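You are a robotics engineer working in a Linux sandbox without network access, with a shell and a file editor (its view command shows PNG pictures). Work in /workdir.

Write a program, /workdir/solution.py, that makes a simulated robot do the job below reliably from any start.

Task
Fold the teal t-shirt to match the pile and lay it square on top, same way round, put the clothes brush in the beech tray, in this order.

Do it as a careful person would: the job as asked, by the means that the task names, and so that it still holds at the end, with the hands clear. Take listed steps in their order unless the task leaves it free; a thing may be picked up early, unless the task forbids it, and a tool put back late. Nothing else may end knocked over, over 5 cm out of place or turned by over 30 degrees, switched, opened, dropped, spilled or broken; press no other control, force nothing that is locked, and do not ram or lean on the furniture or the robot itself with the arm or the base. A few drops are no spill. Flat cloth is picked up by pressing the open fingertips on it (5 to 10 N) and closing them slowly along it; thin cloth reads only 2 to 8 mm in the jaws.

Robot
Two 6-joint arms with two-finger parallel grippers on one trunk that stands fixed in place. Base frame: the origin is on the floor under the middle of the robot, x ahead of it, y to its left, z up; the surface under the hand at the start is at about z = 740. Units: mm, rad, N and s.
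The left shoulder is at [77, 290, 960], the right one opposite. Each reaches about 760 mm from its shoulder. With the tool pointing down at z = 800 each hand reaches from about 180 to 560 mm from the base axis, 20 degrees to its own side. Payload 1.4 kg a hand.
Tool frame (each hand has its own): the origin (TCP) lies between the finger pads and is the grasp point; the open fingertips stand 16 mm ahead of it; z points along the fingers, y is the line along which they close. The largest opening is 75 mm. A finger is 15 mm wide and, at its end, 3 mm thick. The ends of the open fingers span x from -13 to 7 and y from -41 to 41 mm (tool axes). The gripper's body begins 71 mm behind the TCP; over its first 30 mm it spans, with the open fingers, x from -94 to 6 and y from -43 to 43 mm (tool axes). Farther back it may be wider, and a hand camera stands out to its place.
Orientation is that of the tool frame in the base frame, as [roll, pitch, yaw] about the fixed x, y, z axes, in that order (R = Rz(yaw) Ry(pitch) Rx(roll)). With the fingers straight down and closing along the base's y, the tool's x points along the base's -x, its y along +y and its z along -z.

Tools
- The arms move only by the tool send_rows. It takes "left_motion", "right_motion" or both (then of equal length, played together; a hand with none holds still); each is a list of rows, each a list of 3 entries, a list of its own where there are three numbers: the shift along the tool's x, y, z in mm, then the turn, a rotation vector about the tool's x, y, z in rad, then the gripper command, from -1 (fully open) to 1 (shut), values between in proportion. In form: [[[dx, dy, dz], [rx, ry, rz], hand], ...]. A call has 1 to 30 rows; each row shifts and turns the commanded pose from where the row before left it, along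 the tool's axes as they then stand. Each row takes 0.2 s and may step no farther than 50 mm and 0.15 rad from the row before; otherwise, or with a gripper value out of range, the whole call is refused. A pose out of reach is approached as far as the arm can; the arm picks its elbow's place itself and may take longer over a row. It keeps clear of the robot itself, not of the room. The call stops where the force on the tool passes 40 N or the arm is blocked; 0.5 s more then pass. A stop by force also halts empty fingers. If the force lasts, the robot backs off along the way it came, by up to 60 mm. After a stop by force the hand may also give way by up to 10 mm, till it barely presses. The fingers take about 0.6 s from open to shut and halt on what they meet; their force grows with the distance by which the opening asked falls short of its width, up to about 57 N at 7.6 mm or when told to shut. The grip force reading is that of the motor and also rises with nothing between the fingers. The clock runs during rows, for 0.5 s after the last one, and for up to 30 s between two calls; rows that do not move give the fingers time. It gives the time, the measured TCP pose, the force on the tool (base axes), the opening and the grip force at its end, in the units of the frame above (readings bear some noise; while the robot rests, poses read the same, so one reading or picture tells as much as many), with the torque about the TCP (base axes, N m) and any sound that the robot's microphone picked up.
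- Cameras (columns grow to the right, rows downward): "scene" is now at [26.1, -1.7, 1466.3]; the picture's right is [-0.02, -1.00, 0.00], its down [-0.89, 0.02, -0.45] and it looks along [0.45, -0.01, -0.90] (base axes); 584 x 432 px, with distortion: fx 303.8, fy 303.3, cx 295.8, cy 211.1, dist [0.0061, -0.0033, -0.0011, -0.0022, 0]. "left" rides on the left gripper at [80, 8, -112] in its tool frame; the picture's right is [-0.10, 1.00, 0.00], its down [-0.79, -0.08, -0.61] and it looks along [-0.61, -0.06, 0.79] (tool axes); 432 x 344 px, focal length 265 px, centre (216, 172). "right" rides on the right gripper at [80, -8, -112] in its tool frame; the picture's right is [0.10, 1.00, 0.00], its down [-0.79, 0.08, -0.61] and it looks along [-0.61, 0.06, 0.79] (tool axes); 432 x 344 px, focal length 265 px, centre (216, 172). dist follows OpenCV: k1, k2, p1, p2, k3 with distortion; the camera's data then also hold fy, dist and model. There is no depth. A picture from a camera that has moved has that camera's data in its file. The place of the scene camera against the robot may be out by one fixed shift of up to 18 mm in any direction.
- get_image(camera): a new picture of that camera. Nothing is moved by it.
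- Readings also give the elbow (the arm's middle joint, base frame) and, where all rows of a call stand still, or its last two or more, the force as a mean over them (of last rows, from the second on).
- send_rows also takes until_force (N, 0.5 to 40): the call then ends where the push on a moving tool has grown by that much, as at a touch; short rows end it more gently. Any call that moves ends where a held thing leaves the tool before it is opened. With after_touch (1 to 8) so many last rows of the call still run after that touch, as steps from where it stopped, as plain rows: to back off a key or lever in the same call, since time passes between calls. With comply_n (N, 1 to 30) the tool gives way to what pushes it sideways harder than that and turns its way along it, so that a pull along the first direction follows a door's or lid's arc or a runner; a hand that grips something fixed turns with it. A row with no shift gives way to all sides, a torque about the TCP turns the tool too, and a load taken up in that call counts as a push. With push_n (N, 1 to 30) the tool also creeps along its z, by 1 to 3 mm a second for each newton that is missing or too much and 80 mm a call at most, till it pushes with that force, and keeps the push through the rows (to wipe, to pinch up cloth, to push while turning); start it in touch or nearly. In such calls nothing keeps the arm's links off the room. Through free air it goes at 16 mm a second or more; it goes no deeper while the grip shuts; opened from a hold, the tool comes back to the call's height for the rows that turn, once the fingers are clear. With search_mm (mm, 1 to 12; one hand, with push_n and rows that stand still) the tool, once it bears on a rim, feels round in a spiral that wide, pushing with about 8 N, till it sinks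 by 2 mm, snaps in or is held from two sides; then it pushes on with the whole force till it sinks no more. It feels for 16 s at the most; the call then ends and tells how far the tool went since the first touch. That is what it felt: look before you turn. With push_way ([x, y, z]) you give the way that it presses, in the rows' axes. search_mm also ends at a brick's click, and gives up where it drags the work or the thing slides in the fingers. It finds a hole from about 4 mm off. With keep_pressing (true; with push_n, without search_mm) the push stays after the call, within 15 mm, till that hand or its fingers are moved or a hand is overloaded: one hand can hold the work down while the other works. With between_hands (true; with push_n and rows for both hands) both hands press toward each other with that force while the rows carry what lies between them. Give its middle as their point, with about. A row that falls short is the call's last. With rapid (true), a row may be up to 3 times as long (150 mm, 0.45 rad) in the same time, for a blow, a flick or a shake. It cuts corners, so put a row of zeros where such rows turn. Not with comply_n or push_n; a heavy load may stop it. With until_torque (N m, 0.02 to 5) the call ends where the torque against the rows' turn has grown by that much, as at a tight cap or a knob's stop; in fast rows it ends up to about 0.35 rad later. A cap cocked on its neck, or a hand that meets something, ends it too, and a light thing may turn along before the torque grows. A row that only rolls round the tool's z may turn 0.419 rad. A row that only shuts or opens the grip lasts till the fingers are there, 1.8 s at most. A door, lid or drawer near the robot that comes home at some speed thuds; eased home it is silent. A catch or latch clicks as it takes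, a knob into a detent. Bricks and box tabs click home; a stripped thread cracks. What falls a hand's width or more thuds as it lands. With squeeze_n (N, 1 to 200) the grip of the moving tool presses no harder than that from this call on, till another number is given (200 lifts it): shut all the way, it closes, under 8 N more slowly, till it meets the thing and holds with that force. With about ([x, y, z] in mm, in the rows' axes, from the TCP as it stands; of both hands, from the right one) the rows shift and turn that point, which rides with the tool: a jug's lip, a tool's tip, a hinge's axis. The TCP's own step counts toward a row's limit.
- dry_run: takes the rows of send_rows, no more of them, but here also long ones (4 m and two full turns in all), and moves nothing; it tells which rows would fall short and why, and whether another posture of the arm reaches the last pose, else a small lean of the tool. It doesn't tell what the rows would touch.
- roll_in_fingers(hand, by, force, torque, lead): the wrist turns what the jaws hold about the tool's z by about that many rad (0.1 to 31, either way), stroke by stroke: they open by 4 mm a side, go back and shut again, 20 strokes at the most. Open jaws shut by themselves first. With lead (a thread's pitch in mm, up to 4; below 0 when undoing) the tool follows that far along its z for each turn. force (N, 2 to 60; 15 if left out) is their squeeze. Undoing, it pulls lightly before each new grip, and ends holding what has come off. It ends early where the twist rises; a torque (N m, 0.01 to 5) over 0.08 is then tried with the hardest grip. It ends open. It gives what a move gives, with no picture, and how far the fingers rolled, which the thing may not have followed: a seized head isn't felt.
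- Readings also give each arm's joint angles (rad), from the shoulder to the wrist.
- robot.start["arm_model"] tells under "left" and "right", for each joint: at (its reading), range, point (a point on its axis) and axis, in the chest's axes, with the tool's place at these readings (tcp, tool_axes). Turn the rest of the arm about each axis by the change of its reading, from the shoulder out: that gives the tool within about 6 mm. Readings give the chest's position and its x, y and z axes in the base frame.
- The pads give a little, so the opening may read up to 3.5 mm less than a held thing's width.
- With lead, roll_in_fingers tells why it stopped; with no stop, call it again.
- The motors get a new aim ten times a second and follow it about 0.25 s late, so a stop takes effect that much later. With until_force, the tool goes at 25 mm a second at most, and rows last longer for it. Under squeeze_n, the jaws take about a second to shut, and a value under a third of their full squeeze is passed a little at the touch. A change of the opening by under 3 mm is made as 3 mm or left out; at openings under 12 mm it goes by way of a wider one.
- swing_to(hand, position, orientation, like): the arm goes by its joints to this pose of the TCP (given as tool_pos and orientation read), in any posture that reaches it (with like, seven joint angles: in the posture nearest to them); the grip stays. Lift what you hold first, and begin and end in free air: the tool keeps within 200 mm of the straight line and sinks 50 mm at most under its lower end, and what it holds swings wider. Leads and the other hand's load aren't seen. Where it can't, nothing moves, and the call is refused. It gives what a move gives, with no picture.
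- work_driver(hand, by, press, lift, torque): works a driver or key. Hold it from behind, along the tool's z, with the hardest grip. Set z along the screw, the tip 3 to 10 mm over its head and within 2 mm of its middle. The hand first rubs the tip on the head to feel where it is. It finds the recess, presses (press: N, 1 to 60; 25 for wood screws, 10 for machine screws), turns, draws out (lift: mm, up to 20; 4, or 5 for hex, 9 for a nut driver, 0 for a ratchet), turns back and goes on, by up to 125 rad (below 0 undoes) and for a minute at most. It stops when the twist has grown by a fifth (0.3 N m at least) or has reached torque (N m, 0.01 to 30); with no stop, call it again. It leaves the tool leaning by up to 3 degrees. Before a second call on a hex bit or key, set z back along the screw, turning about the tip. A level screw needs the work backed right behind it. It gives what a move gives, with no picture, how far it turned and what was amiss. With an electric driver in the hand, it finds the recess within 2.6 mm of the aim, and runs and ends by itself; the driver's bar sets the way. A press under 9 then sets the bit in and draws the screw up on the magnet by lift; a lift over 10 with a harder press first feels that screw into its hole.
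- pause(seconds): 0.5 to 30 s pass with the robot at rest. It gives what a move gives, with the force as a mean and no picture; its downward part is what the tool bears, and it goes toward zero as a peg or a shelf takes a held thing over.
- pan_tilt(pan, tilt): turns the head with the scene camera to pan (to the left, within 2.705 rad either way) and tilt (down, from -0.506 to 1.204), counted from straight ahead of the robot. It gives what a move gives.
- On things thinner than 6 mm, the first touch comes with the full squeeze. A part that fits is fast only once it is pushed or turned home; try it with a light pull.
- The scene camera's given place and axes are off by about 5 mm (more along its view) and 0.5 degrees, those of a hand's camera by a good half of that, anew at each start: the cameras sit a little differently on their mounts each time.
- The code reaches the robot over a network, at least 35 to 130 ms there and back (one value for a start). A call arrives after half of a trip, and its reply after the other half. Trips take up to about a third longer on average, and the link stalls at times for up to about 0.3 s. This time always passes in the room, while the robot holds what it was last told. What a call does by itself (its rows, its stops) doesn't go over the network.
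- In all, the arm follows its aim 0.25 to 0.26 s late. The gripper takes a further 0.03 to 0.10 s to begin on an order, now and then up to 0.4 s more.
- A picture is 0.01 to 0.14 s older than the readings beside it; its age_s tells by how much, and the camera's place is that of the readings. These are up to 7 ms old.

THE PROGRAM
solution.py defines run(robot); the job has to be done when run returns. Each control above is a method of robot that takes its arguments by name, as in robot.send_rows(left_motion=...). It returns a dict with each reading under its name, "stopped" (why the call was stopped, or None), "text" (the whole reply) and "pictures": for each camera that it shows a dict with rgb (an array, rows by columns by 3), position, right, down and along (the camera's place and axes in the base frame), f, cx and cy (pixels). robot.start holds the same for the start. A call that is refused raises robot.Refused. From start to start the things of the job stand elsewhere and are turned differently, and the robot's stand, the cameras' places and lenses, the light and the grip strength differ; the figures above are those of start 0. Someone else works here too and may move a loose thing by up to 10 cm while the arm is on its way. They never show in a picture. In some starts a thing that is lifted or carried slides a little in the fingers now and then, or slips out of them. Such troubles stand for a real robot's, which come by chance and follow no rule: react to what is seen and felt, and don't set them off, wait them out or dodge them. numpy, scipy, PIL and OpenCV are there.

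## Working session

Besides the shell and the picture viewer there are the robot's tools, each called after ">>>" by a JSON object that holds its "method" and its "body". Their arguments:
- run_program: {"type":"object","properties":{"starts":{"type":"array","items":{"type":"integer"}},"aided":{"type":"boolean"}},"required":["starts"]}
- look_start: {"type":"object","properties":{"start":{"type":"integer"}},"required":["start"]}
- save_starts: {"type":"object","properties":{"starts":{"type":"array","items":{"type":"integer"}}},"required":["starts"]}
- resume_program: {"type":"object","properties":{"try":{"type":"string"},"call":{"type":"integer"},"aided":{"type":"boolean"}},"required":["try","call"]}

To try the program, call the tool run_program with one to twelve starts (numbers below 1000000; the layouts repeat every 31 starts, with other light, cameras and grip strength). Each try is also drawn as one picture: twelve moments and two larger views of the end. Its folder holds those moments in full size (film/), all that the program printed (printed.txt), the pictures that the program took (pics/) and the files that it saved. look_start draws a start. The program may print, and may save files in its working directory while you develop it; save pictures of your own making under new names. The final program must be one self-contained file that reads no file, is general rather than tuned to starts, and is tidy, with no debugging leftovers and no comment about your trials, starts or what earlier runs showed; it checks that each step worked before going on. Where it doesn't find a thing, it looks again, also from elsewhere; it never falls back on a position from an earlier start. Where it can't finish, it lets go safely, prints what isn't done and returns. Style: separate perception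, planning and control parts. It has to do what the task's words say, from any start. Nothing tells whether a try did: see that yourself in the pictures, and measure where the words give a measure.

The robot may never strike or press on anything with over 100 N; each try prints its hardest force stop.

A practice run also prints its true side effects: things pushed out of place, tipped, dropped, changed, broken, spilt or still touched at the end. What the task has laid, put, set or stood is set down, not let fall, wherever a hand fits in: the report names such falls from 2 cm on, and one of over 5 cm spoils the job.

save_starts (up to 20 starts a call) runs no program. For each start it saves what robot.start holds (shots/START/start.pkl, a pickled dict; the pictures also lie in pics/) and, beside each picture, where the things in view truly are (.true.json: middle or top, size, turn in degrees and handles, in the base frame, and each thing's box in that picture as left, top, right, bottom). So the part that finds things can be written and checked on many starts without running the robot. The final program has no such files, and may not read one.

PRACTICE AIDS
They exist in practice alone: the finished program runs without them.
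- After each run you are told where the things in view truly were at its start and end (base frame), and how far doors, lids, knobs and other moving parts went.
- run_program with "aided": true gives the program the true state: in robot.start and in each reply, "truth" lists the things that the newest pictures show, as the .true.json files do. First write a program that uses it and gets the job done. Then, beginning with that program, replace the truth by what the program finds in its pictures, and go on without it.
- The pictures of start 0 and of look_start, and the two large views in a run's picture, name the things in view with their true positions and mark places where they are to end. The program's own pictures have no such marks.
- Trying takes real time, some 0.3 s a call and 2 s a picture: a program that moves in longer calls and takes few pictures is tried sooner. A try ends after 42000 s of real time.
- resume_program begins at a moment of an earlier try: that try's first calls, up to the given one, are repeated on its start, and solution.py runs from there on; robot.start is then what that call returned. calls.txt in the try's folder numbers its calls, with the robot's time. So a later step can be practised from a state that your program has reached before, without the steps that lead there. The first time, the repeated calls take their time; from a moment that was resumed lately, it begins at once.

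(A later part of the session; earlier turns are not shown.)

```bash
cd /workdir; ls; ls runs | tail -20; wc -l src/*
```

```text
__pycache__
dev
mk.sh
pics
runs
shots
solution.py
src
start0
tools
v
065_start1072
065_start1118
065_start1120
065_start1128
065_start1164
065_start297
066_start0
067_start283
068_start1024
068_start1030
068_start1034
068_start1068
068_start1090
068_start1096
068_start1116
068_start1120
068_start1128
068_start1163
068_start1164
068_start297
  105 src/a_head.py
  430 src/b_see.py
  151 src/c_kin.py
  348 src/d_plan.py
  222 src/e_ctl.py
  326 src/f_job.py
 1582 total
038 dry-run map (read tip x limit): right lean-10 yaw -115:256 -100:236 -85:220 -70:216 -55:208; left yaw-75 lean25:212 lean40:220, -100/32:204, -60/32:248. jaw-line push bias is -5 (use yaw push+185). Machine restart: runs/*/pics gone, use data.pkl
039 (skew V, slide sleeve, jaw skew +4): near piles + layout 16 OK. new: 2 pile not put back, 7 brush stuck at handover, 19 brush not moved, 9 knob pushed (brush rest), 18 tray dragged
039 causes: 7 close-view colour threshold; 19 brush moved during descent & lies on its side (finder must accept); 18 follow_tray false None + put-back too low hooked tray; 9 low carry swept knob, yaw flipped 180 at tray heading 90; 2 skim aborts in return push. tools/pics.py COLS RUN:start:n
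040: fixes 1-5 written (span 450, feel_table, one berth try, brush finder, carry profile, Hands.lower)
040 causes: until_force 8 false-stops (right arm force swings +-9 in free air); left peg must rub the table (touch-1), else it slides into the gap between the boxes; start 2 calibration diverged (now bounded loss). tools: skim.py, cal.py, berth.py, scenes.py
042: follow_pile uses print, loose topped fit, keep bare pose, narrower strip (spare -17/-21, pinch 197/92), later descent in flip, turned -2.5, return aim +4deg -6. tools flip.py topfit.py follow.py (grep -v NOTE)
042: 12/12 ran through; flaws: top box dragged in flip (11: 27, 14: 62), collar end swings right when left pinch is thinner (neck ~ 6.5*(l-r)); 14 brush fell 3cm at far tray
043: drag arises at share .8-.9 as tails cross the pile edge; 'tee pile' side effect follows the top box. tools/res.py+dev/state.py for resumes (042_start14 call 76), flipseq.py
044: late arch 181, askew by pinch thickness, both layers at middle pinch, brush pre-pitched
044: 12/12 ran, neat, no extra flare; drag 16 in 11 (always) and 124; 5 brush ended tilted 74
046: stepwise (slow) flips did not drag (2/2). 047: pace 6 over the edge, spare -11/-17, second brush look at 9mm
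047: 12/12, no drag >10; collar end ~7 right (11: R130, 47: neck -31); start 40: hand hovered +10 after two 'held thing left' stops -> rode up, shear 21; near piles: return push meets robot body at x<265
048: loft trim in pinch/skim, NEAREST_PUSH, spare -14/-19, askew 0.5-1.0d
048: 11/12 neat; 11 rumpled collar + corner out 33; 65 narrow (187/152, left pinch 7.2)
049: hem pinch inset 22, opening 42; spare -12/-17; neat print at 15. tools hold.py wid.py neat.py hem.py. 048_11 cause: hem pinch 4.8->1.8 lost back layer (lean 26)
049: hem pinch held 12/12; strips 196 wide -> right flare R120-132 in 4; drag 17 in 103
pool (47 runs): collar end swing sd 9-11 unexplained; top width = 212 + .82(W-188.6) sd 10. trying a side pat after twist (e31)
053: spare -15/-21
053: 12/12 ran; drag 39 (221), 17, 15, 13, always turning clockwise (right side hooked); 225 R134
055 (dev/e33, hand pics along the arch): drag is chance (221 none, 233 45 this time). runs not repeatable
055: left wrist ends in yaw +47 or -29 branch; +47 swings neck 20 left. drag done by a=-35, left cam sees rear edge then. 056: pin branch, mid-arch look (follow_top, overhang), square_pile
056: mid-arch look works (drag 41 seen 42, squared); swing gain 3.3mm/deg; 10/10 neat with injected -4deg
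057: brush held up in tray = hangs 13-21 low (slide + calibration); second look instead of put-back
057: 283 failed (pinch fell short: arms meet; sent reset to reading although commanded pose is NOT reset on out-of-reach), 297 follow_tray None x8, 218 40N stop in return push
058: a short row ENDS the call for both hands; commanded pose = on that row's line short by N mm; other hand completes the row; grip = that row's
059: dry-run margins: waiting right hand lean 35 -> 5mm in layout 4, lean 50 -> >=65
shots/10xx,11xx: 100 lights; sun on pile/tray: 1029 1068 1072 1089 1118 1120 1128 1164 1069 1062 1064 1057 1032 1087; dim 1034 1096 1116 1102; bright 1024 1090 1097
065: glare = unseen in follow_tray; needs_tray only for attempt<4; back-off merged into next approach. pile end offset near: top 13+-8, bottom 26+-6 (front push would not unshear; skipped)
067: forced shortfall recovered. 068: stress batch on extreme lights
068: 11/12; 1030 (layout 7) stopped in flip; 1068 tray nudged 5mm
```

```bash
cd /workdir; cat src/a_head.py src/c_kin.py
```

```text
"""Folds the teal t-shirt, lays it on the pile, then puts the clothes brush in the tray.

Lengths are in mm and angles in degrees, in the robot's base frame, unless a name says otherwise.
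"""
import math
import re
from dataclasses import dataclass, field, replace
from functools import reduce

import cv2
import numpy as np
from scipy.interpolate import PchipInterpolator
from scipy.ndimage import gaussian_filter1d, map_coordinates
from scipy.optimize import least_squares
from scipy.spatial import ConvexHull
from scipy.spatial.transform import Rotation

HANDS = ("left", "right")
SIDE = {"left": 1.0, "right": -1.0}
UP = np.array([0.0, 0.0, 1.0])
FULL_OPENING = 75.0
TABLE_Z = 740.0
CLOTH_Z = TABLE_Z + 3
PLATE_CORNER = np.array([152.7, 401.0, 910.0])  # the plate that carries the arms: x, |y|, z
PLATE_REAR = -71.5
PILE_TOP = TABLE_Z + 38
TRAY_FLOOR = 5.0  # height over the table


class Trouble(Exception):
    """A step has not worked."""


def norm(v):
    return float(np.linalg.norm(v))


def unit(v):
    return np.asarray(v, float) / max(norm(v), 1e-9)


def way(angle):
    """The level unit vector of a heading."""
    return np.array([math.cos(math.radians(angle)), math.sin(math.radians(angle))])


def heading(v):
    return math.degrees(math.atan2(v[1], v[0]))


def wrap(angle, period=360.0):
    return (angle + period / 2) % period - period / 2


def at(xy, z):
    return np.array([xy[0], xy[1], z], float)


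def turn(rotvec):
    return cv2.Rodrigues(np.asarray(rotvec, float))[0]


def rotvec_of(axes):
    return Rotation.from_matrix(axes).as_rotvec()


def tempered(misfits):
    """Misfits for a least-squares fit that pays little heed to the large ones."""
    return np.sign(misfits) * np.sqrt(np.log1p(misfits ** 2))


@dataclass
class Box:
    """A thing on the table. Its own axes run along its heading (on clothes, toward the collar) and to the left of it."""
    middle: np.ndarray
    heading: float
    size: tuple

    def at(self, middle, heading):
        return Box(np.array(middle, float), float(heading), self.size)

    def toward(self, other, share):
        return self.at(self.middle + share * (other.middle - self.middle), self.heading + share * wrap(other.heading - self.heading))

    def axes(self):
        return np.array([way(self.heading), way(self.heading + 90)])

    def point(self, ahead, left):
        return self.middle + np.array([ahead, left]) @ self.axes()

    def local(self, points):
        return (points - self.middle) @ self.axes().T

    def corners(self, margin=0.0):
        a, b = np.array(self.size) / 2 + margin
        return np.array([self.point(a, b), self.point(-a, b), self.point(-a, -b), self.point(a, -b)])

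    def rim(self, margin=0.0):
        corners = self.corners(margin)
        return np.linspace(corners, np.roll(corners, 1, axis=0), 12).reshape(-1, 2)

    def distance(self, points):
        """How far points lie outside the box; below zero inside it."""
        out = np.abs(self.local(points)) - np.array(self.size) / 2
        return np.linalg.norm(np.maximum(out, 0), axis=-1) + np.minimum(out.max(-1), 0)


# ---------------------------------------------------------------------------------------------
# Planning: the arms' geometry
# ---------------------------------------------------------------------------------------------

FINGERTIP = np.array([-3.0, 0.0, 16.0])
WRIST = np.array([-44.0, 0.0, -166.3])
UPPER_ARM, FOREARM, WRIST_LINK, SHOULDER_Z = 264.0, 252.2, 74.0, 960.0
JOINT_GIVE = np.array([1.0, 1.0, 0.6, 5.0, 4.6, 4.6]) / 80e3  # rad per N mm
JOINT_LAG = np.array([3.5, 12.0, 7.0, 5.0]) / 1000  # rad by which friction holds the first four joints back
JOINT_SAG = np.array([0.0, 3.0, -3.0, 2.0]) / 1000
# Spheres round a hand, in tool axes (x, y, z, radius): camera, body, wrist.
HAND_HULL = np.array([[90, 0, -125, 24], [0, 40, -77, 7], [0, -40, -77, 7], [-92, 41, -78, 8], [-92, -41, -78, 8],
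                      [-72, 0, -92, 24], [35, 0, -115, 16], [-44, 0, -125, 36], [-44, 0, -178, 40]], float)


def arm_base(hand):
    return np.array([60.0, 300.0 * SIDE[hand]])


def tool_axes(yaw=0.0, lean=0.0, toward=None):
    """Fingers down, closing square to the heading yaw, their tips leaning toward a heading (yaw if left out)."""
    upright = turn(UP * math.radians(yaw)) @ np.diag([-1.0, 1.0, -1.0])
    hinge = at(way((yaw if toward is None else toward) - 90), 0)
    return turn(hinge * math.radians(lean)) @ upright


class Arm:
    """An arm's posture for a given place of its fingertips and given tool axes (joint angles in rad)."""

    def __init__(self, hand, tip, axes):
        self.tip, self.axes = tip, axes
        self.tcp = tip - axes @ FINGERTIP
        self.wrist = self.tcp + axes @ WRIST
        self.base = at(arm_base(hand), SHOULDER_Z)
        ahead = at(unit((self.wrist - self.base)[:2]), 0)
        self.hinge = np.array([-ahead[1], ahead[0], 0.0])
        pitch = math.atan2(axes[:, 2] @ ahead, axes[2, 2]) % (2 * math.pi)
        self.cuff = self.wrist - WRIST_LINK * (ahead * math.sin(pitch) + UP * math.cos(pitch))
        self.shoulder = self.base + 20.0 * ahead
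        span = self.cuff - self.shoulder
        self.stretch = norm(span)
        bend = math.acos(min(1, max(-1, (self.stretch ** 2 - UPPER_ARM ** 2 - FOREARM ** 2) / (2 * UPPER_ARM * FOREARM))))
        self.lift = math.atan2(span @ ahead, span[2]) - math.atan2(FOREARM * math.sin(bend), UPPER_ARM + FOREARM * math.cos(bend))
        self.bend = bend + 0.24
        self.nod = pitch - self.lift - self.bend
        self.sway = math.asin(min(1, max(-1, axes[:, 2] @ self.hinge)))
        unrolled = ahead * math.cos(pitch) - UP * math.sin(pitch)
        self.roll = math.atan2(-unrolled @ axes[:, 1], unrolled @ axes[:, 0])
        self.elbow = self.shoulder + UPPER_ARM * (ahead * math.sin(self.lift) + UP * math.cos(self.lift))
        self.wrist_motor = self.wrist - 66.0 * unrolled
        self.hull = self.tcp + HAND_HULL[:, :3] @ axes.T
        self.main_joints = np.array([math.atan2(ahead[1], ahead[0]), self.lift, self.bend, self.nod])

    def strain(self, floor=TABLE_Z):
        """By how much each joint limit, and the room to the floor and to the robot's plate, is overstepped."""
        joints = [(self.stretch - 510) / 150, self.lift - 2.0, self.bend - 2.85, abs(self.nod) - 1.48,
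                  abs(self.sway) - 1.3, abs(self.roll) - 2.0]
        outside = (self.hull - PLATE_CORNER)[:, ::2]
        to_plate = np.linalg.norm(np.maximum(outside, 0), axis=1) + np.minimum(outside.max(1), 0)
        radii = HAND_HULL[:, 3]
        return np.maximum(np.concatenate([joints, (floor + 5 + radii - self.hull[:, 2]) / 120, (radii + 22 - to_plate) / 120]), 0)

    def spheres(self):
        links = [self.shoulder + t * (self.elbow - self.shoulder) for t in (0, 0.25, 0.5, 0.75)]
        links += [self.elbow + t * (self.cuff - self.elbow) for t in (0, 0.25, 0.5, 0.75, 1)]
        fingers = [self.tcp, self.tcp + self.axes @ np.array([-16.0, 0.0, -32.0])]
        radii = [52, 52, 52, 52, 66, 34, 34, 34, 53, 37, 16, 30]
        return np.vstack([self.hull, links, self.wrist_motor, fingers]), np.concatenate([HAND_HULL[:, 3], radii])

    def gaps_to(self, other):
        (a, radii_a), (b, radii_b) = self.spheres(), other.spheres()
        return (np.linalg.norm(a[:, None] - b, axis=2) - radii_b).min(1) - radii_a

    def jacobian(self):
        """For each joint, the shift and the turn of the fingertips that it makes per rad."""
        pivots = np.array([self.base, self.shoulder, self.elbow, self.cuff, self.wrist, self.wrist])
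        hinges = np.array([UP, self.hinge, self.hinge, self.hinge, unit(np.cross(self.hinge, self.wrist - self.cuff)), self.axes[:, 2]])
        return np.hstack([np.cross(hinges, self.tip - pivots), hinges])

    def flaws(self):
        """The shifts and turns of the fingertips that come from unread flaws of likely size: in the joints and in the arm's seat."""
        joints = self.jacobian()
        offsets = np.radians([1.2, 3, 3, 3.5, 2, 3.5])
        gains = 0.025 * np.array([*(self.main_joints - (0, 0.8, 1.6, 0.7)), self.sway, self.roll])
        sags = joints[:, 2] * (0, 0.7e-4, 1e-4, 1.5e-4, 0, 0)
        seat = np.block([[8 * np.eye(3), np.zeros((3, 3))], [0.008 * np.cross(np.eye(3), self.tip - self.base), 0.008 * np.eye(3)]])
        return np.vstack([offsets[:, None] * joints, gains[:, None] * joints, (sags[:, None] * joints)[1:4], seat[:5]])

    def changed(self, shift_and_turn):
        return self.tip + shift_and_turn[:3], turn(shift_and_turn[3:]) @ self.axes

    def nudged(self, angles):
        """The pose that results when the first joints are turned on by small angles."""
        return self.changed(angles @ self.jacobian()[:len(angles)])

    def braced(self, force):
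        """The pose to ask for so that the soft joints hold this one against a force on the fingertips."""
        return self.nudged(-JOINT_GIVE * (self.jacobian()[:, :3] @ force))


def settle(tips, wishes, free=None, floor=TABLE_Z, other=None, level=False):
    """The tool axes nearest to the wished ones that the arms can take up, and the strain that is left.

    Turning about the direction free costs less. other is the posture of an arm that holds still.
    With level, a hand's two fingertips stay at the same height.
    """
    hands = list(tips)
    tips = {h: at(tips[h], max(tips[h][2], floor)) for h in hands}
    weight = np.eye(3) if free is None else np.eye(3) - 0.6 * np.outer(free, free)

    def strains(turns):
        arms = [Arm(h, tips[h], turn(r) @ wishes[h]) for h, r in zip(hands, turns.reshape(-1, 3))]
        parts = [arm.strain(floor) for arm in arms]
        parts += [[level * arm.axes[2, 1]] for arm in arms]
        arms += [other] if other else []
        if len(arms) == 2:
            parts.append(np.maximum(25 - arms[0].gaps_to(arms[1]), 0) / 200)
        return np.concatenate(parts)

    def costs(turns):
        return np.concatenate([(turns.reshape(-1, 3) @ weight).ravel(), 15 * strains(turns)])

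    def lean_out(h):
        hinge = at(way(heading(tips[h][:2] - arm_base(h)) - 90), 0)
        return min((hinge * a for a in np.arange(-0.4, 1.9, 0.1)),
                   key=lambda r: math.hypot(norm(r), 15 * norm(Arm(h, tips[h], turn(r) @ wishes[h]).strain(floor))))

    turns = np.zeros(3 * len(hands))
    if np.abs(strains(turns)).max() > 0.01:
        first = np.concatenate([lean_out(h) for h in hands])
        turns = first + least_squares(lambda r: costs(first + r), turns, bounds=(-0.7, 0.7), x_scale=0.1, max_nfev=40, ftol=1e-3).x
    return {h: turn(r) @ wishes[h] for h, r in zip(hands, turns.reshape(-1, 3))}, np.abs(strains(turns)).max()


@dataclass
class Stop:
    """A point on the hands' way: fingertip places, wished tool axes and openings, each by hand.

    What is left out stays as it was. The way there is made in steps of at most pace mm, in rows rows at least.
    loads are the forces (N) that the fingertips are to bear there.
    """
    tips: dict
    axes: dict = field(default_factory=dict)
    opening: float = None
    pace: float = 30.0
    rows: int = 1
    free: np.ndarray = None
    floor: float = TABLE_Z
    loads: dict = field(default_factory=dict)
```

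```bash
cd /workdir; cat src/d_plan.py
```

```text
# ---------------------------------------------------------------------------------------------
# Planning: the job
#
# The shirt is pinched at the hem and the shoulder on its left fold line, hung up, and laid down with
# a sweep out and back that leaves both sides folded under: a strip. The pile is slid up to the strip's
# hem. The strip is lifted by its middle and drawn onto the pile, which folds its lower half under.
# Then the pile is slid back to its place.
# ---------------------------------------------------------------------------------------------

STRIP_SIZE = (460.0, 216.0)
STRIP_Z = TABLE_Z + 15  # height of its rounded edges
STRIP_HEADING = 77.0
STRIP_ENDS = {"left": (244.0, 88.0), "right": (-206.0, 88.0)}  # where the pinches end, in the strip's axes
STRIP_SPARE = {"left": -15.0, "right": -21.0}  # its ends spread when it is drawn onto the pile
PINCH_OPENING, WIDE_PINCH = 38.0, 42.0  # the wider one is for loose layers
HEM_GAP = 16.0  # between the strip and the pile
PILE_DRAG = 2.4  # N
PILE_GYRATION = 105.0  # the radius at which friction resists the pile's turning
JAW_SKEW = 4.0  # between the line of the two open fingertips and the tool's y
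SKIM_Z = TABLE_Z + 5  # the height of the fingertips as they push the pile
NEAREST_PUSH = 280.0  # the least x at which the pushing hand stays clear of the robot
EASY_REACH = 620.0  # from an arm's base to where it pinches well
BRUSH_GRIP = 12.0  # height of the fingertips over the foot of the brush
LOW_CARRY, HIGH_CARRY = 15.0, 40.0  # heights of its foot over the table
HANDOVER = Box(np.array([400.0, 0.0]), 0.0, BRUSH.size)


def level_axes(places, wishes, z=CLOTH_Z):
    """Tool axes near the wished ones with which each hand's two fingertips meet the table together."""
    hinge = next(iter(wishes.values()))[:, 1]
    return settle({h: at(places[h], z) for h in places}, wishes, hinge, level=True)[0]


def plan_strip(tray, clutter):
    """Where the strip is to lie: clear of other things, and with room for the pile at its hem."""
    def cost(strip):
        berth = pile_berth(strip)
        crowding = max(22 - strip.distance(clutter).min(initial=99), 0) + max(30 - tray.distance(berth.corners()).min(), 0)
        return norm(strip.point(-strip.size[0] / 2, 0) - (382, -47)) + 3 * crowding

    hems = [np.array([x, y]) for x in np.arange(352.0, 383, 5) for y in np.arange(-97.0, -46, 5)]
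    return min((Box(hem + way(STRIP_HEADING) * STRIP_SIZE[0] / 2, STRIP_HEADING, STRIP_SIZE) for hem in hems), key=cost)


def pile_berth(strip):
    """The pile in line with a strip, its collar end toward the strip's hem."""
    return Box(strip.point(-(strip.size[0] + PILE.size[0]) / 2 - HEM_GAP, 0), strip.heading, PILE.size)


def berth_miss(pile, berth):
    """How far the pile's collar end and its heading are off its berth, as a share of what does no harm."""
    shift = pile.point(pile.size[0] / 2, 0) - berth.point(berth.size[0] / 2, 0)
    return max(np.abs([*berth.axes() @ shift, wrap(pile.heading - berth.heading)]) / (28, 16, 8))


def plan_brush_rest(strip, pile, clutter):
    """A free place left of the strip where the brush can wait."""
    def cost(rest):
        crowding = max(50 - rest.distance(clutter).min(initial=99), 0) + max(70 - strip.distance(rest.corners()).min(), 0)
        return norm(rest.middle - (290, 530)) + 6 * crowding

    nearest = max(pile.corners()[:, 0].min() + 5, 235)
    places = [np.array([x, y]) for x in nearest + np.arange(0, 200, 10) for y in np.arange(470.0, 620, 10)]
    return min((Box(place, 80.0, BRUSH.size) for place in places), key=cost)


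def fold_line_pinch(shirt, hand, deeper=0.0):
    """Where and with which tool axes a hand pinches the left fold line: the right at the hem, the left at the shoulder."""
    corner, distance, inset = {"right": (142, 91, 22), "left": (70, -197, 9)}[hand]
    edge, inward = edge_point(shirt, corner, distance)
    place = {hand: edge + (inset + deeper) * way(inward)}
    return place, level_axes(place, {hand: tool_axes(0)})


def plan_draw(shirt):
    """Where the hands press on the left sleeve and hem corner, and how they slide, to bring the shoulder within reach; None if it is."""
    shoulder = fold_line_pinch(shirt, "left")[0]["left"]
    excess = norm(shoulder - arm_base("left")) - EASY_REACH
    if excess < 30:
        return None
    places = {"left": shirt[np.argmax(shirt @ way(70))] + 55 * way(-108), "right": shirt[np.argmax(shirt @ way(142))] + 58 * way(-58)}
    axes = level_axes(places, {"left": tool_axes(-18), "right": tool_axes(45, 25)})
    return places, axes, min(1.1 * excess, 100) * unit(places["left"] - shoulder)


def sight_stops(shirt, hand):
    """Stops from which a hand's camera sees the shirt's edge in many postures; the last is over the hand's first pinch."""
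    side, middle = SIDE[hand], shirt.mean(0)

    def toward(corner, inset, distance, yaw=0.0, lean=0.0):
        place = shirt[np.argmax(shirt @ way(corner * side))]
        place = at(place + inset * unit(middle - place), CLOTH_Z)
        reach = heading(place[:2] - arm_base(hand))
        axes = wish = tool_axes(reach + yaw, lean, reach)
        tip = place + distance * UP
        for _ in range(4):
            axes = settle({hand: tip}, {hand: wish})[0][hand]
            tip = np.maximum((tip + place - distance * axes[:, 2] + 0.28 * (distance - 160) * axes[:, 0]) / 2, (270, -np.inf, 0))
        return Stop({hand: tip}, {hand: axes}, PINCH_OPENING, pace=45)

    place, axes = fold_line_pinch(shirt, hand)
    return [toward(90, 70, 200, 75), toward(90, 40, 90), toward(90, 70, 200, -75), toward(140, 40, 120), toward(90, 230, 260),
            toward(-90, 60, 170, lean=20), Stop({hand: at(place[hand], 803)}, axes, pace=45)]


def wrap_course(held, strip):
    """The way of the hands from the two pinches on the fold line to the laid strip: the lift, the sweeps out and back, and the letting go."""
    along, across = way(strip.heading), way(strip.heading - 90)
    ends = {h: strip.point(*STRIP_ENDS[h]) for h in HANDS}
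    first = (held["left"] + held["right"])[:2] / 2
    hang = (ends["left"] + ends["right"]) / 2 + 65 * across
    between = hang + (45, -85)

    def carried(middle, angle, span, z, left, right):
        return Stop({h: at(middle + SIDE[h] * way(angle) * span / 2, z) for h in HANDS}, {"left": left, "right": right})

    def swept(out, z, lean, spare=1.0, **more):
        tips = {h: at(ends[h] + (out + spare * STRIP_SPARE[h]) * across, z + spare * STRIP_SPARE[h]) for h in HANDS}
        axes = {h: tool_axes(strip.heading - 2 - 5 * SIDE[h], lean, strip.heading - 92) for h in HANDS}
        return Stop(tips, axes, free=at(along, 0), **more)

    lift = [Stop({"left": at(held["left"], 800)}, pace=20),
            carried(0.7 * first + 0.3 * between, 15, 360, 840, tool_axes(15, 15, 0), tool_axes(25, 30, 60)),
            carried(0.2 * first + 0.8 * between, 42, 405, 940, tool_axes(40, 20, 0), tool_axes(45, 20, 30)),
            carried((between + hang) / 2, 62, 438, 1060, tool_axes(58, 35, 0), tool_axes(72, 30, 0)),
            swept(72, 1140, 45, 0.5), swept(12, 1150, 45, 0.5, pace=15)]
    out = [swept(37, 1110, 42, 0.7, pace=15), swept(187, 1011, 35, pace=22), swept(273, 925, 35, pace=22)]
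    back = [swept(136, 855, 30, 0.5, pace=20), swept(25, 772, 20, 0, pace=20), swept(0, 752, 20, 0, pace=10)]
    let_go = [swept(-3, 758, 20, 0, opening=30, rows=3), swept(-15, 780, 10, 0, pace=10), swept(-5, 830, 0, 0)]
    return lift, out, back, let_go


def middle_pinches(strip, outline, deeper=0.0):
    """Where and with which tool axes the hands pinch the two edges of the strip, on the line of its last fold."""
    station = strip.size[0] / 2 - 240
    right, left = strip_edges(outline, strip, station)
    places = {"left": strip.point(station, left - 15 - deeper), "right": strip.point(station, right + 15 + deeper)}
    return places, level_axes(places, {"left": tool_axes(strip.heading - 90, 10), "right": tool_axes(strip.heading - 75, 10)}, 745)


def flip_course(held, axes, strip, pile, askew):
    """The way that draws the strip, held at its middle, in an arch onto the pile: the lift, the climb, the descent and the letting go.

    The hands go highest and slowest where the strip's ends cross the pile's edge. askew swings these ends to the left.
    """
    first, last = (held["left"] + held["right"])[:2] / 2, pile.point(-107, -9)
    span = norm((held["left"] - held["right"])[:2]) + 4
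    top = PILE_TOP - TABLE_Z
    stretching = rotvec_of(tool_axes(strip.heading - 115, 36, strip.heading - 180) @ axes["left"].T)  # the left hand reaches past the robot

    def stop(share, height, wider=0.0, pace=49.0, **more):
        turned = share * (wrap(pile.heading - strip.heading) + askew)
        left = way(strip.heading + 90 + turned)
        tips = {h: at(first + share * (last - first) + SIDE[h] * left * (span + wider) / 2, TABLE_Z + height) for h in HANDS}
        wishes = {"left": turn(np.interp(share, (0.88, 0.99), (0, 1)) * stretching) @ axes["left"], "right": axes["right"]}
        return Stop(tips, {h: turn(UP * math.radians(turned)) @ wishes[h] for h in HANDS}, pace=pace, free=at(left, 0), **more)

    keys = np.array([(0.01, 25), (0.2, 100), (0.5, 138), (0.66, 168), (0.77, 181), (0.865, 152), (0.935, 112), (1.0, top + 22)])
    run = np.concatenate([[0], np.cumsum(np.linalg.norm(np.diff(keys, axis=0) * (norm(last - first), 1), axis=1))])

    def arch(start, end):
        points = PchipInterpolator(run, keys)(np.linspace(start, end, int((end - start) / 20) + 2)[1:])
        return [stop(share, height, pace=6 if 0.6 < share < 0.95 else 49) for share, height in points]

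    let_go = [stop(1, top + 24, opening=32, rows=3, floor=PILE_TOP), stop(1.012, top + 55, 20, 10), stop(0.98, top + 95, 40, 30)]
    return [stop(*keys[0], pace=10)], arch(0, run[5]), arch(run[5], run[-1]), let_go


def arc(pile, distance, turned):
    """The pile after it has slid to its left by a distance (below zero: to its right) while turning evenly."""
    chord = distance * np.sinc(turned / 360)
    return pile.at(pile.middle + chord * way(pile.heading + 90 + turned / 2), pile.heading + turned)


def push_station(distance, turned):
    """How far ahead of its middle the pile has to be pushed to go along an arc."""
    return float(np.clip(PILE_GYRATION ** 2 * math.radians(turned) / distance, -58, 58))


def plan_arcs(pile, distance, miss):
    """One or two arcs, each a distance and a turn, after which a function of the pile's place gives the least miss."""
    def misfit(guess):
        end, cramped = pile, []
        for turned in guess[1:]:
            end = arc(end, guess[0], turned)
            hand = end.point(push_station(guess[0], turned), -np.sign(distance) * pile.size[1] / 2)
            cramped.append(max(NEAREST_PUSH - hand[0], 0) / 3)
        bends = np.abs(guess[1:]) / (abs(guess[0]) + 1)
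        backward = max(10 - guess[0] * np.sign(distance), 0)
        return np.concatenate([miss(end), bends / 0.35, np.maximum(bends - 0.33, 0) / 0.01, cramped, [backward]])

    fits = [least_squares(misfit, [distance / count] + [0.0] * count) for count in (1, 2)]
    length, *turns = min(fits, key=lambda fit: fit.cost + 0.3 * len(fit.x)).x
    return [(length, turned) for turned in turns]


def can_straddle(pile, home, berth):
    """Whether the right hand fits behind the pile's rear right corner, clear of the robot and of the wall."""
    no_room_to_push = pile.middle[1] > berth.middle[1] - 60
    return no_room_to_push or pile.corners()[2, 0] > 235 and pile.middle[1] > max(home.middle[1] + 25, -290)


def plan_fetch(pile, berth, tray):
    """The arcs that take the pile to where both hands reach it."""
    def miss(end):
        corners = end.corners()
        return [max(255 - corners[2, 0], 0) / 6, max(280 - end.middle[0], 0) / 15, max(25 - tray.distance(corners).min(), 0) / 4,
                (end.middle[1] - berth.middle[1] + 42) / 2, (end.heading - 38) / 8]

    return plan_arcs(pile, max(berth.middle[1] - 42 - pile.middle[1], 30), miss)


def plan_return(pile, home):
    return plan_arcs(pile, pile.local(home.middle)[1], lambda end: [*(end.middle - home.middle) / (8, 3), wrap(end.heading - home.heading) / 4])


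def in_groups(stops, size=5):
    count = math.ceil(len(stops) / size)
    return [stops[len(stops) * i // count:len(stops) * (i + 1) // count] for i in range(count)]


def push_course(pile, arcs, topped):
    """Groups of stops with which the open right hand pushes the pile by its side along arcs; then the way off it."""
    side = np.sign(arcs[0][0])
    lean, drag = (18, 1.3 * PILE_DRAG) if topped else (10, PILE_DRAG)
    first_lean = lean if topped or side < 0 else -14  # at the table's end the wrist keeps away from the wall
    start = pile.middle

    def stop(pile, ahead, gap, height=0.0, force=0.0, pace=30.0):
        push = pile.heading + 90 * side
        tilt = min(lean, first_lean + 16 * (gap < 20) + norm(pile.middle - start) / 5)
        tip = at(pile.point(ahead, -side * (pile.size[1] / 2 + 14 + gap)), SKIM_Z + height)
        return Stop({"right": tip}, {"right": tool_axes(wrap(push + 180 + JAW_SKEW), tilt, push)}, FULL_OPENING, pace,
                    floor=SKIM_Z, loads={"right": -force * at(way(push), 0)})

    groups, backing_off = [], []
    for distance, turned in arcs:
        ahead = push_station(distance, turned)
        if not groups:
            groups.append([stop(pile, ahead, 36, 115, pace=48), stop(pile, ahead, 36, 35), stop(pile, ahead, 30, 6, pace=8)])
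        groups.append(backing_off + [stop(pile, ahead, 12, pace=14), stop(pile, ahead, 3, pace=10), stop(pile, ahead, 0, force=drag, pace=8)])
        steps = math.ceil(abs(distance) / 12)
        groups += in_groups([stop(arc(pile, t * distance, t * turned), ahead, 0, force=drag) for t in np.arange(1, steps + 1) / steps])
        pile = arc(pile, distance, turned)
        backing_off = [stop(pile, ahead, 2, pace=10), stop(pile, ahead, 14, pace=12)]
    return groups + [backing_off], [stop(pile, ahead, 19, 20, pace=15), stop(pile, ahead, 40, 115, pace=40)]


def square_course(top, pile):
    """The push from behind that takes the pile's top shirt back over the lower one."""
    crosswise = Box(top.middle, top.heading - 90, top.size[::-1])
    return push_course(crosswise, [(top.local(pile.middle)[0], wrap(pile.heading - top.heading))], topped=True)


def two_hand_course(stop, poses, gap, force):
    """Groups of stops with which both hands close in on the pile and take it through poses; then the way off it."""
    first, last = poses[0], poses[-1]
    groups = [[stop(first, gap, 105, pace=48), stop(first, gap, 34), stop(first, gap, 14, pace=8), stop(first, 0.7 * gap, 10, pace=8)],
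              [stop(first, 3, pace=8), stop(first, 0, force=force / 2, pace=6)]]
    groups += in_groups([stop(pose, 0, force=force) for pose in poses[1:]])
    return groups, [stop(last, 2, 5, pace=8), stop(last, 0.5 * gap, 20, pace=10), stop(last, gap, 45, pace=20), stop(last, gap, 115, pace=35)]


def shares(pile, goal):
    steps = math.ceil(math.hypot(norm(goal.middle - pile.middle), 2.4 * wrap(goal.heading - pile.heading)) / 12)
    return np.linspace(0, 1, steps + 2)


def berth_course(pile, berth):
    """The open fingers of the two hands straddle opposite corners of the pile and guide it to its berth."""
    half = np.array(pile.size) / 2
    opening = 56.0

    def pose(share):
        askew = (1 - share) * wrap(pile.heading - berth.heading)
        ahead, left = (1 - share) * berth.local(pile.middle)
        return berth.at(berth.point(min(ahead, half[0] - half @ np.abs(way(askew)) + 12 * (1 - share)), left), berth.heading + askew)

    def stop(pile, gap, height=0.0, force=0.0, pace=30.0):
        diagonal = pile.heading + 45
        skew = {"left": 0.0, "right": np.clip(min((275 - pile.corners()[2, 0]) / 1.5, 100 - diagonal), 0, 22)}  # clear of the robot
        axes = {h: tool_axes(diagonal - 180 + skew[h], lean) for h, lean in zip(HANDS, (32, -10))}
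        outward = {h: gap * way(diagonal) + 7 * way(diagonal + skew[h]) - opening / 2 * way(diagonal - skew[h]) for h in HANDS}
        tips = {h: at(pile.point(*SIDE[h] * half) + SIDE[h] * outward[h], SKIM_Z - 2.5 * SIDE[h] + height) - 3 * axes[h][:, 0] for h in HANDS}
        return Stop(tips, axes, opening, pace, floor=SKIM_Z, free=axes["left"][:, 1], loads={h: SIDE[h] * force * at(way(diagonal), 0) for h in HANDS})

    return two_hand_course(stop, [pile] + [pose(share) for share in shares(pile, berth)[1:]], 24.0, 4.0)


def twist_course(pile, goal, tray):
    """The shut fingers of the two hands push on opposite sides of the pile, near its ends, and turn it clockwise."""
    contact = np.array([80.0, pile.size[1] / 2])

    def pose(share):
        return pile.at(pile.middle + min(2.5 * share, 1) * (goal.middle - pile.middle), pile.heading + share * wrap(goal.heading - pile.heading))

    def stop(pile, gap, height=0.0, force=0.0, pace=30.0):
        outward = at(way(pile.heading + 90), 0)
        axes = {"left": tool_axes(-86, 38), "right": tool_axes(-65, 12, pile.heading + 90)}
        girth = {h: np.abs(outward @ axes[h]) @ [7.5, 3, 0] for h in HANDS}
        tips = {h: at(pile.point(*SIDE[h] * contact), SKIM_Z - 1.5 - 3 * SIDE[h] + height) + SIDE[h] * outward * (gap + girth[h]) - 3 * axes[h][:, 0] for h in HANDS}
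        return Stop(tips, axes, 0, pace, floor=SKIM_Z, free=outward, loads={h: SIDE[h] * force * outward for h in HANDS})

    gap = float(np.clip(tray.distance(pile.point(*-contact)) - 22, 16, 24))
    return two_hand_course(stop, [pose(share) for share in shares(pile, goal)], gap, 1.1 * PILE_DRAG)


def brush_stop(hand, brush, z, pitch=0.0, pace=25.0):
    """The stop at which a hand holds the brush across its width, raised by as much as a lean makes its ends hang lower."""
    wish = tool_axes(brush.heading, pitch)
    hinge = at(way(heading(brush.middle - arm_base(hand)) - 90), 0)
    axes = settle({hand: at(brush.middle, z)}, {hand: wish}, hinge)[0]
    droop = np.abs(brush.axes() @ (axes[hand] @ wish.T)[2, :2]) @ brush.size / 2
    return Stop({hand: at(brush.middle, z + droop)}, axes, pace=pace, free=hinge)


def pitch_of(axes):
    """How far the fingers lean along the brush that they hold."""
    return -math.degrees(math.asin(axes[2, 0]))


def roll_for(hand, brush):
    return wrap(brush.heading - heading(brush.middle - arm_base(hand)))


def handier(hand, brush, z, pitch=0.0):
    """The brush, headed whichever way round a hand holds it more easily."""
    ways = [brush.at(brush.middle, wrap(brush.heading + turned)) for turned in (0, 180)]
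    return min((b for b in ways if abs(roll_for(hand, b)) < 105), key=lambda b: brush_stop(hand, b, z, pitch).tips[hand][2] + abs(roll_for(hand, b)) / 20)


def carry_course(hand, brush, goal, z, pitch, pile, hurdles):
    """The way that takes the held brush to above a goal: round the pile, and low until it nears the points in hurdles.

    z is the height of the fingertips while the brush stands on the table.
    """
    corners = [brush.middle, goal.middle]
    if pile.distance(np.linspace(*corners, 20)).min() < 90:
        corners.insert(1, pile.point(pile.size[0] / 2 + 90, pile.size[1] / 2 + 100))
    places = np.vstack([brush.middle] + [np.linspace(a, b, int(norm(b - a) / 22) + 2)[1:] for a, b in zip(corners, corners[1:])])
    course, clearance = [], LOW_CARRY
    for place, roll in zip(places, np.linspace(roll_for(hand, brush), roll_for(hand, goal), len(places))):
        if np.linalg.norm(hurdles - place, axis=1).min(initial=np.inf) < 115:
            clearance = HIGH_CARRY
        course.append(brush_stop(hand, brush.at(place, heading(place - arm_base(hand)) + roll), z + clearance, pitch, 25 if course else 10))
    return course
```

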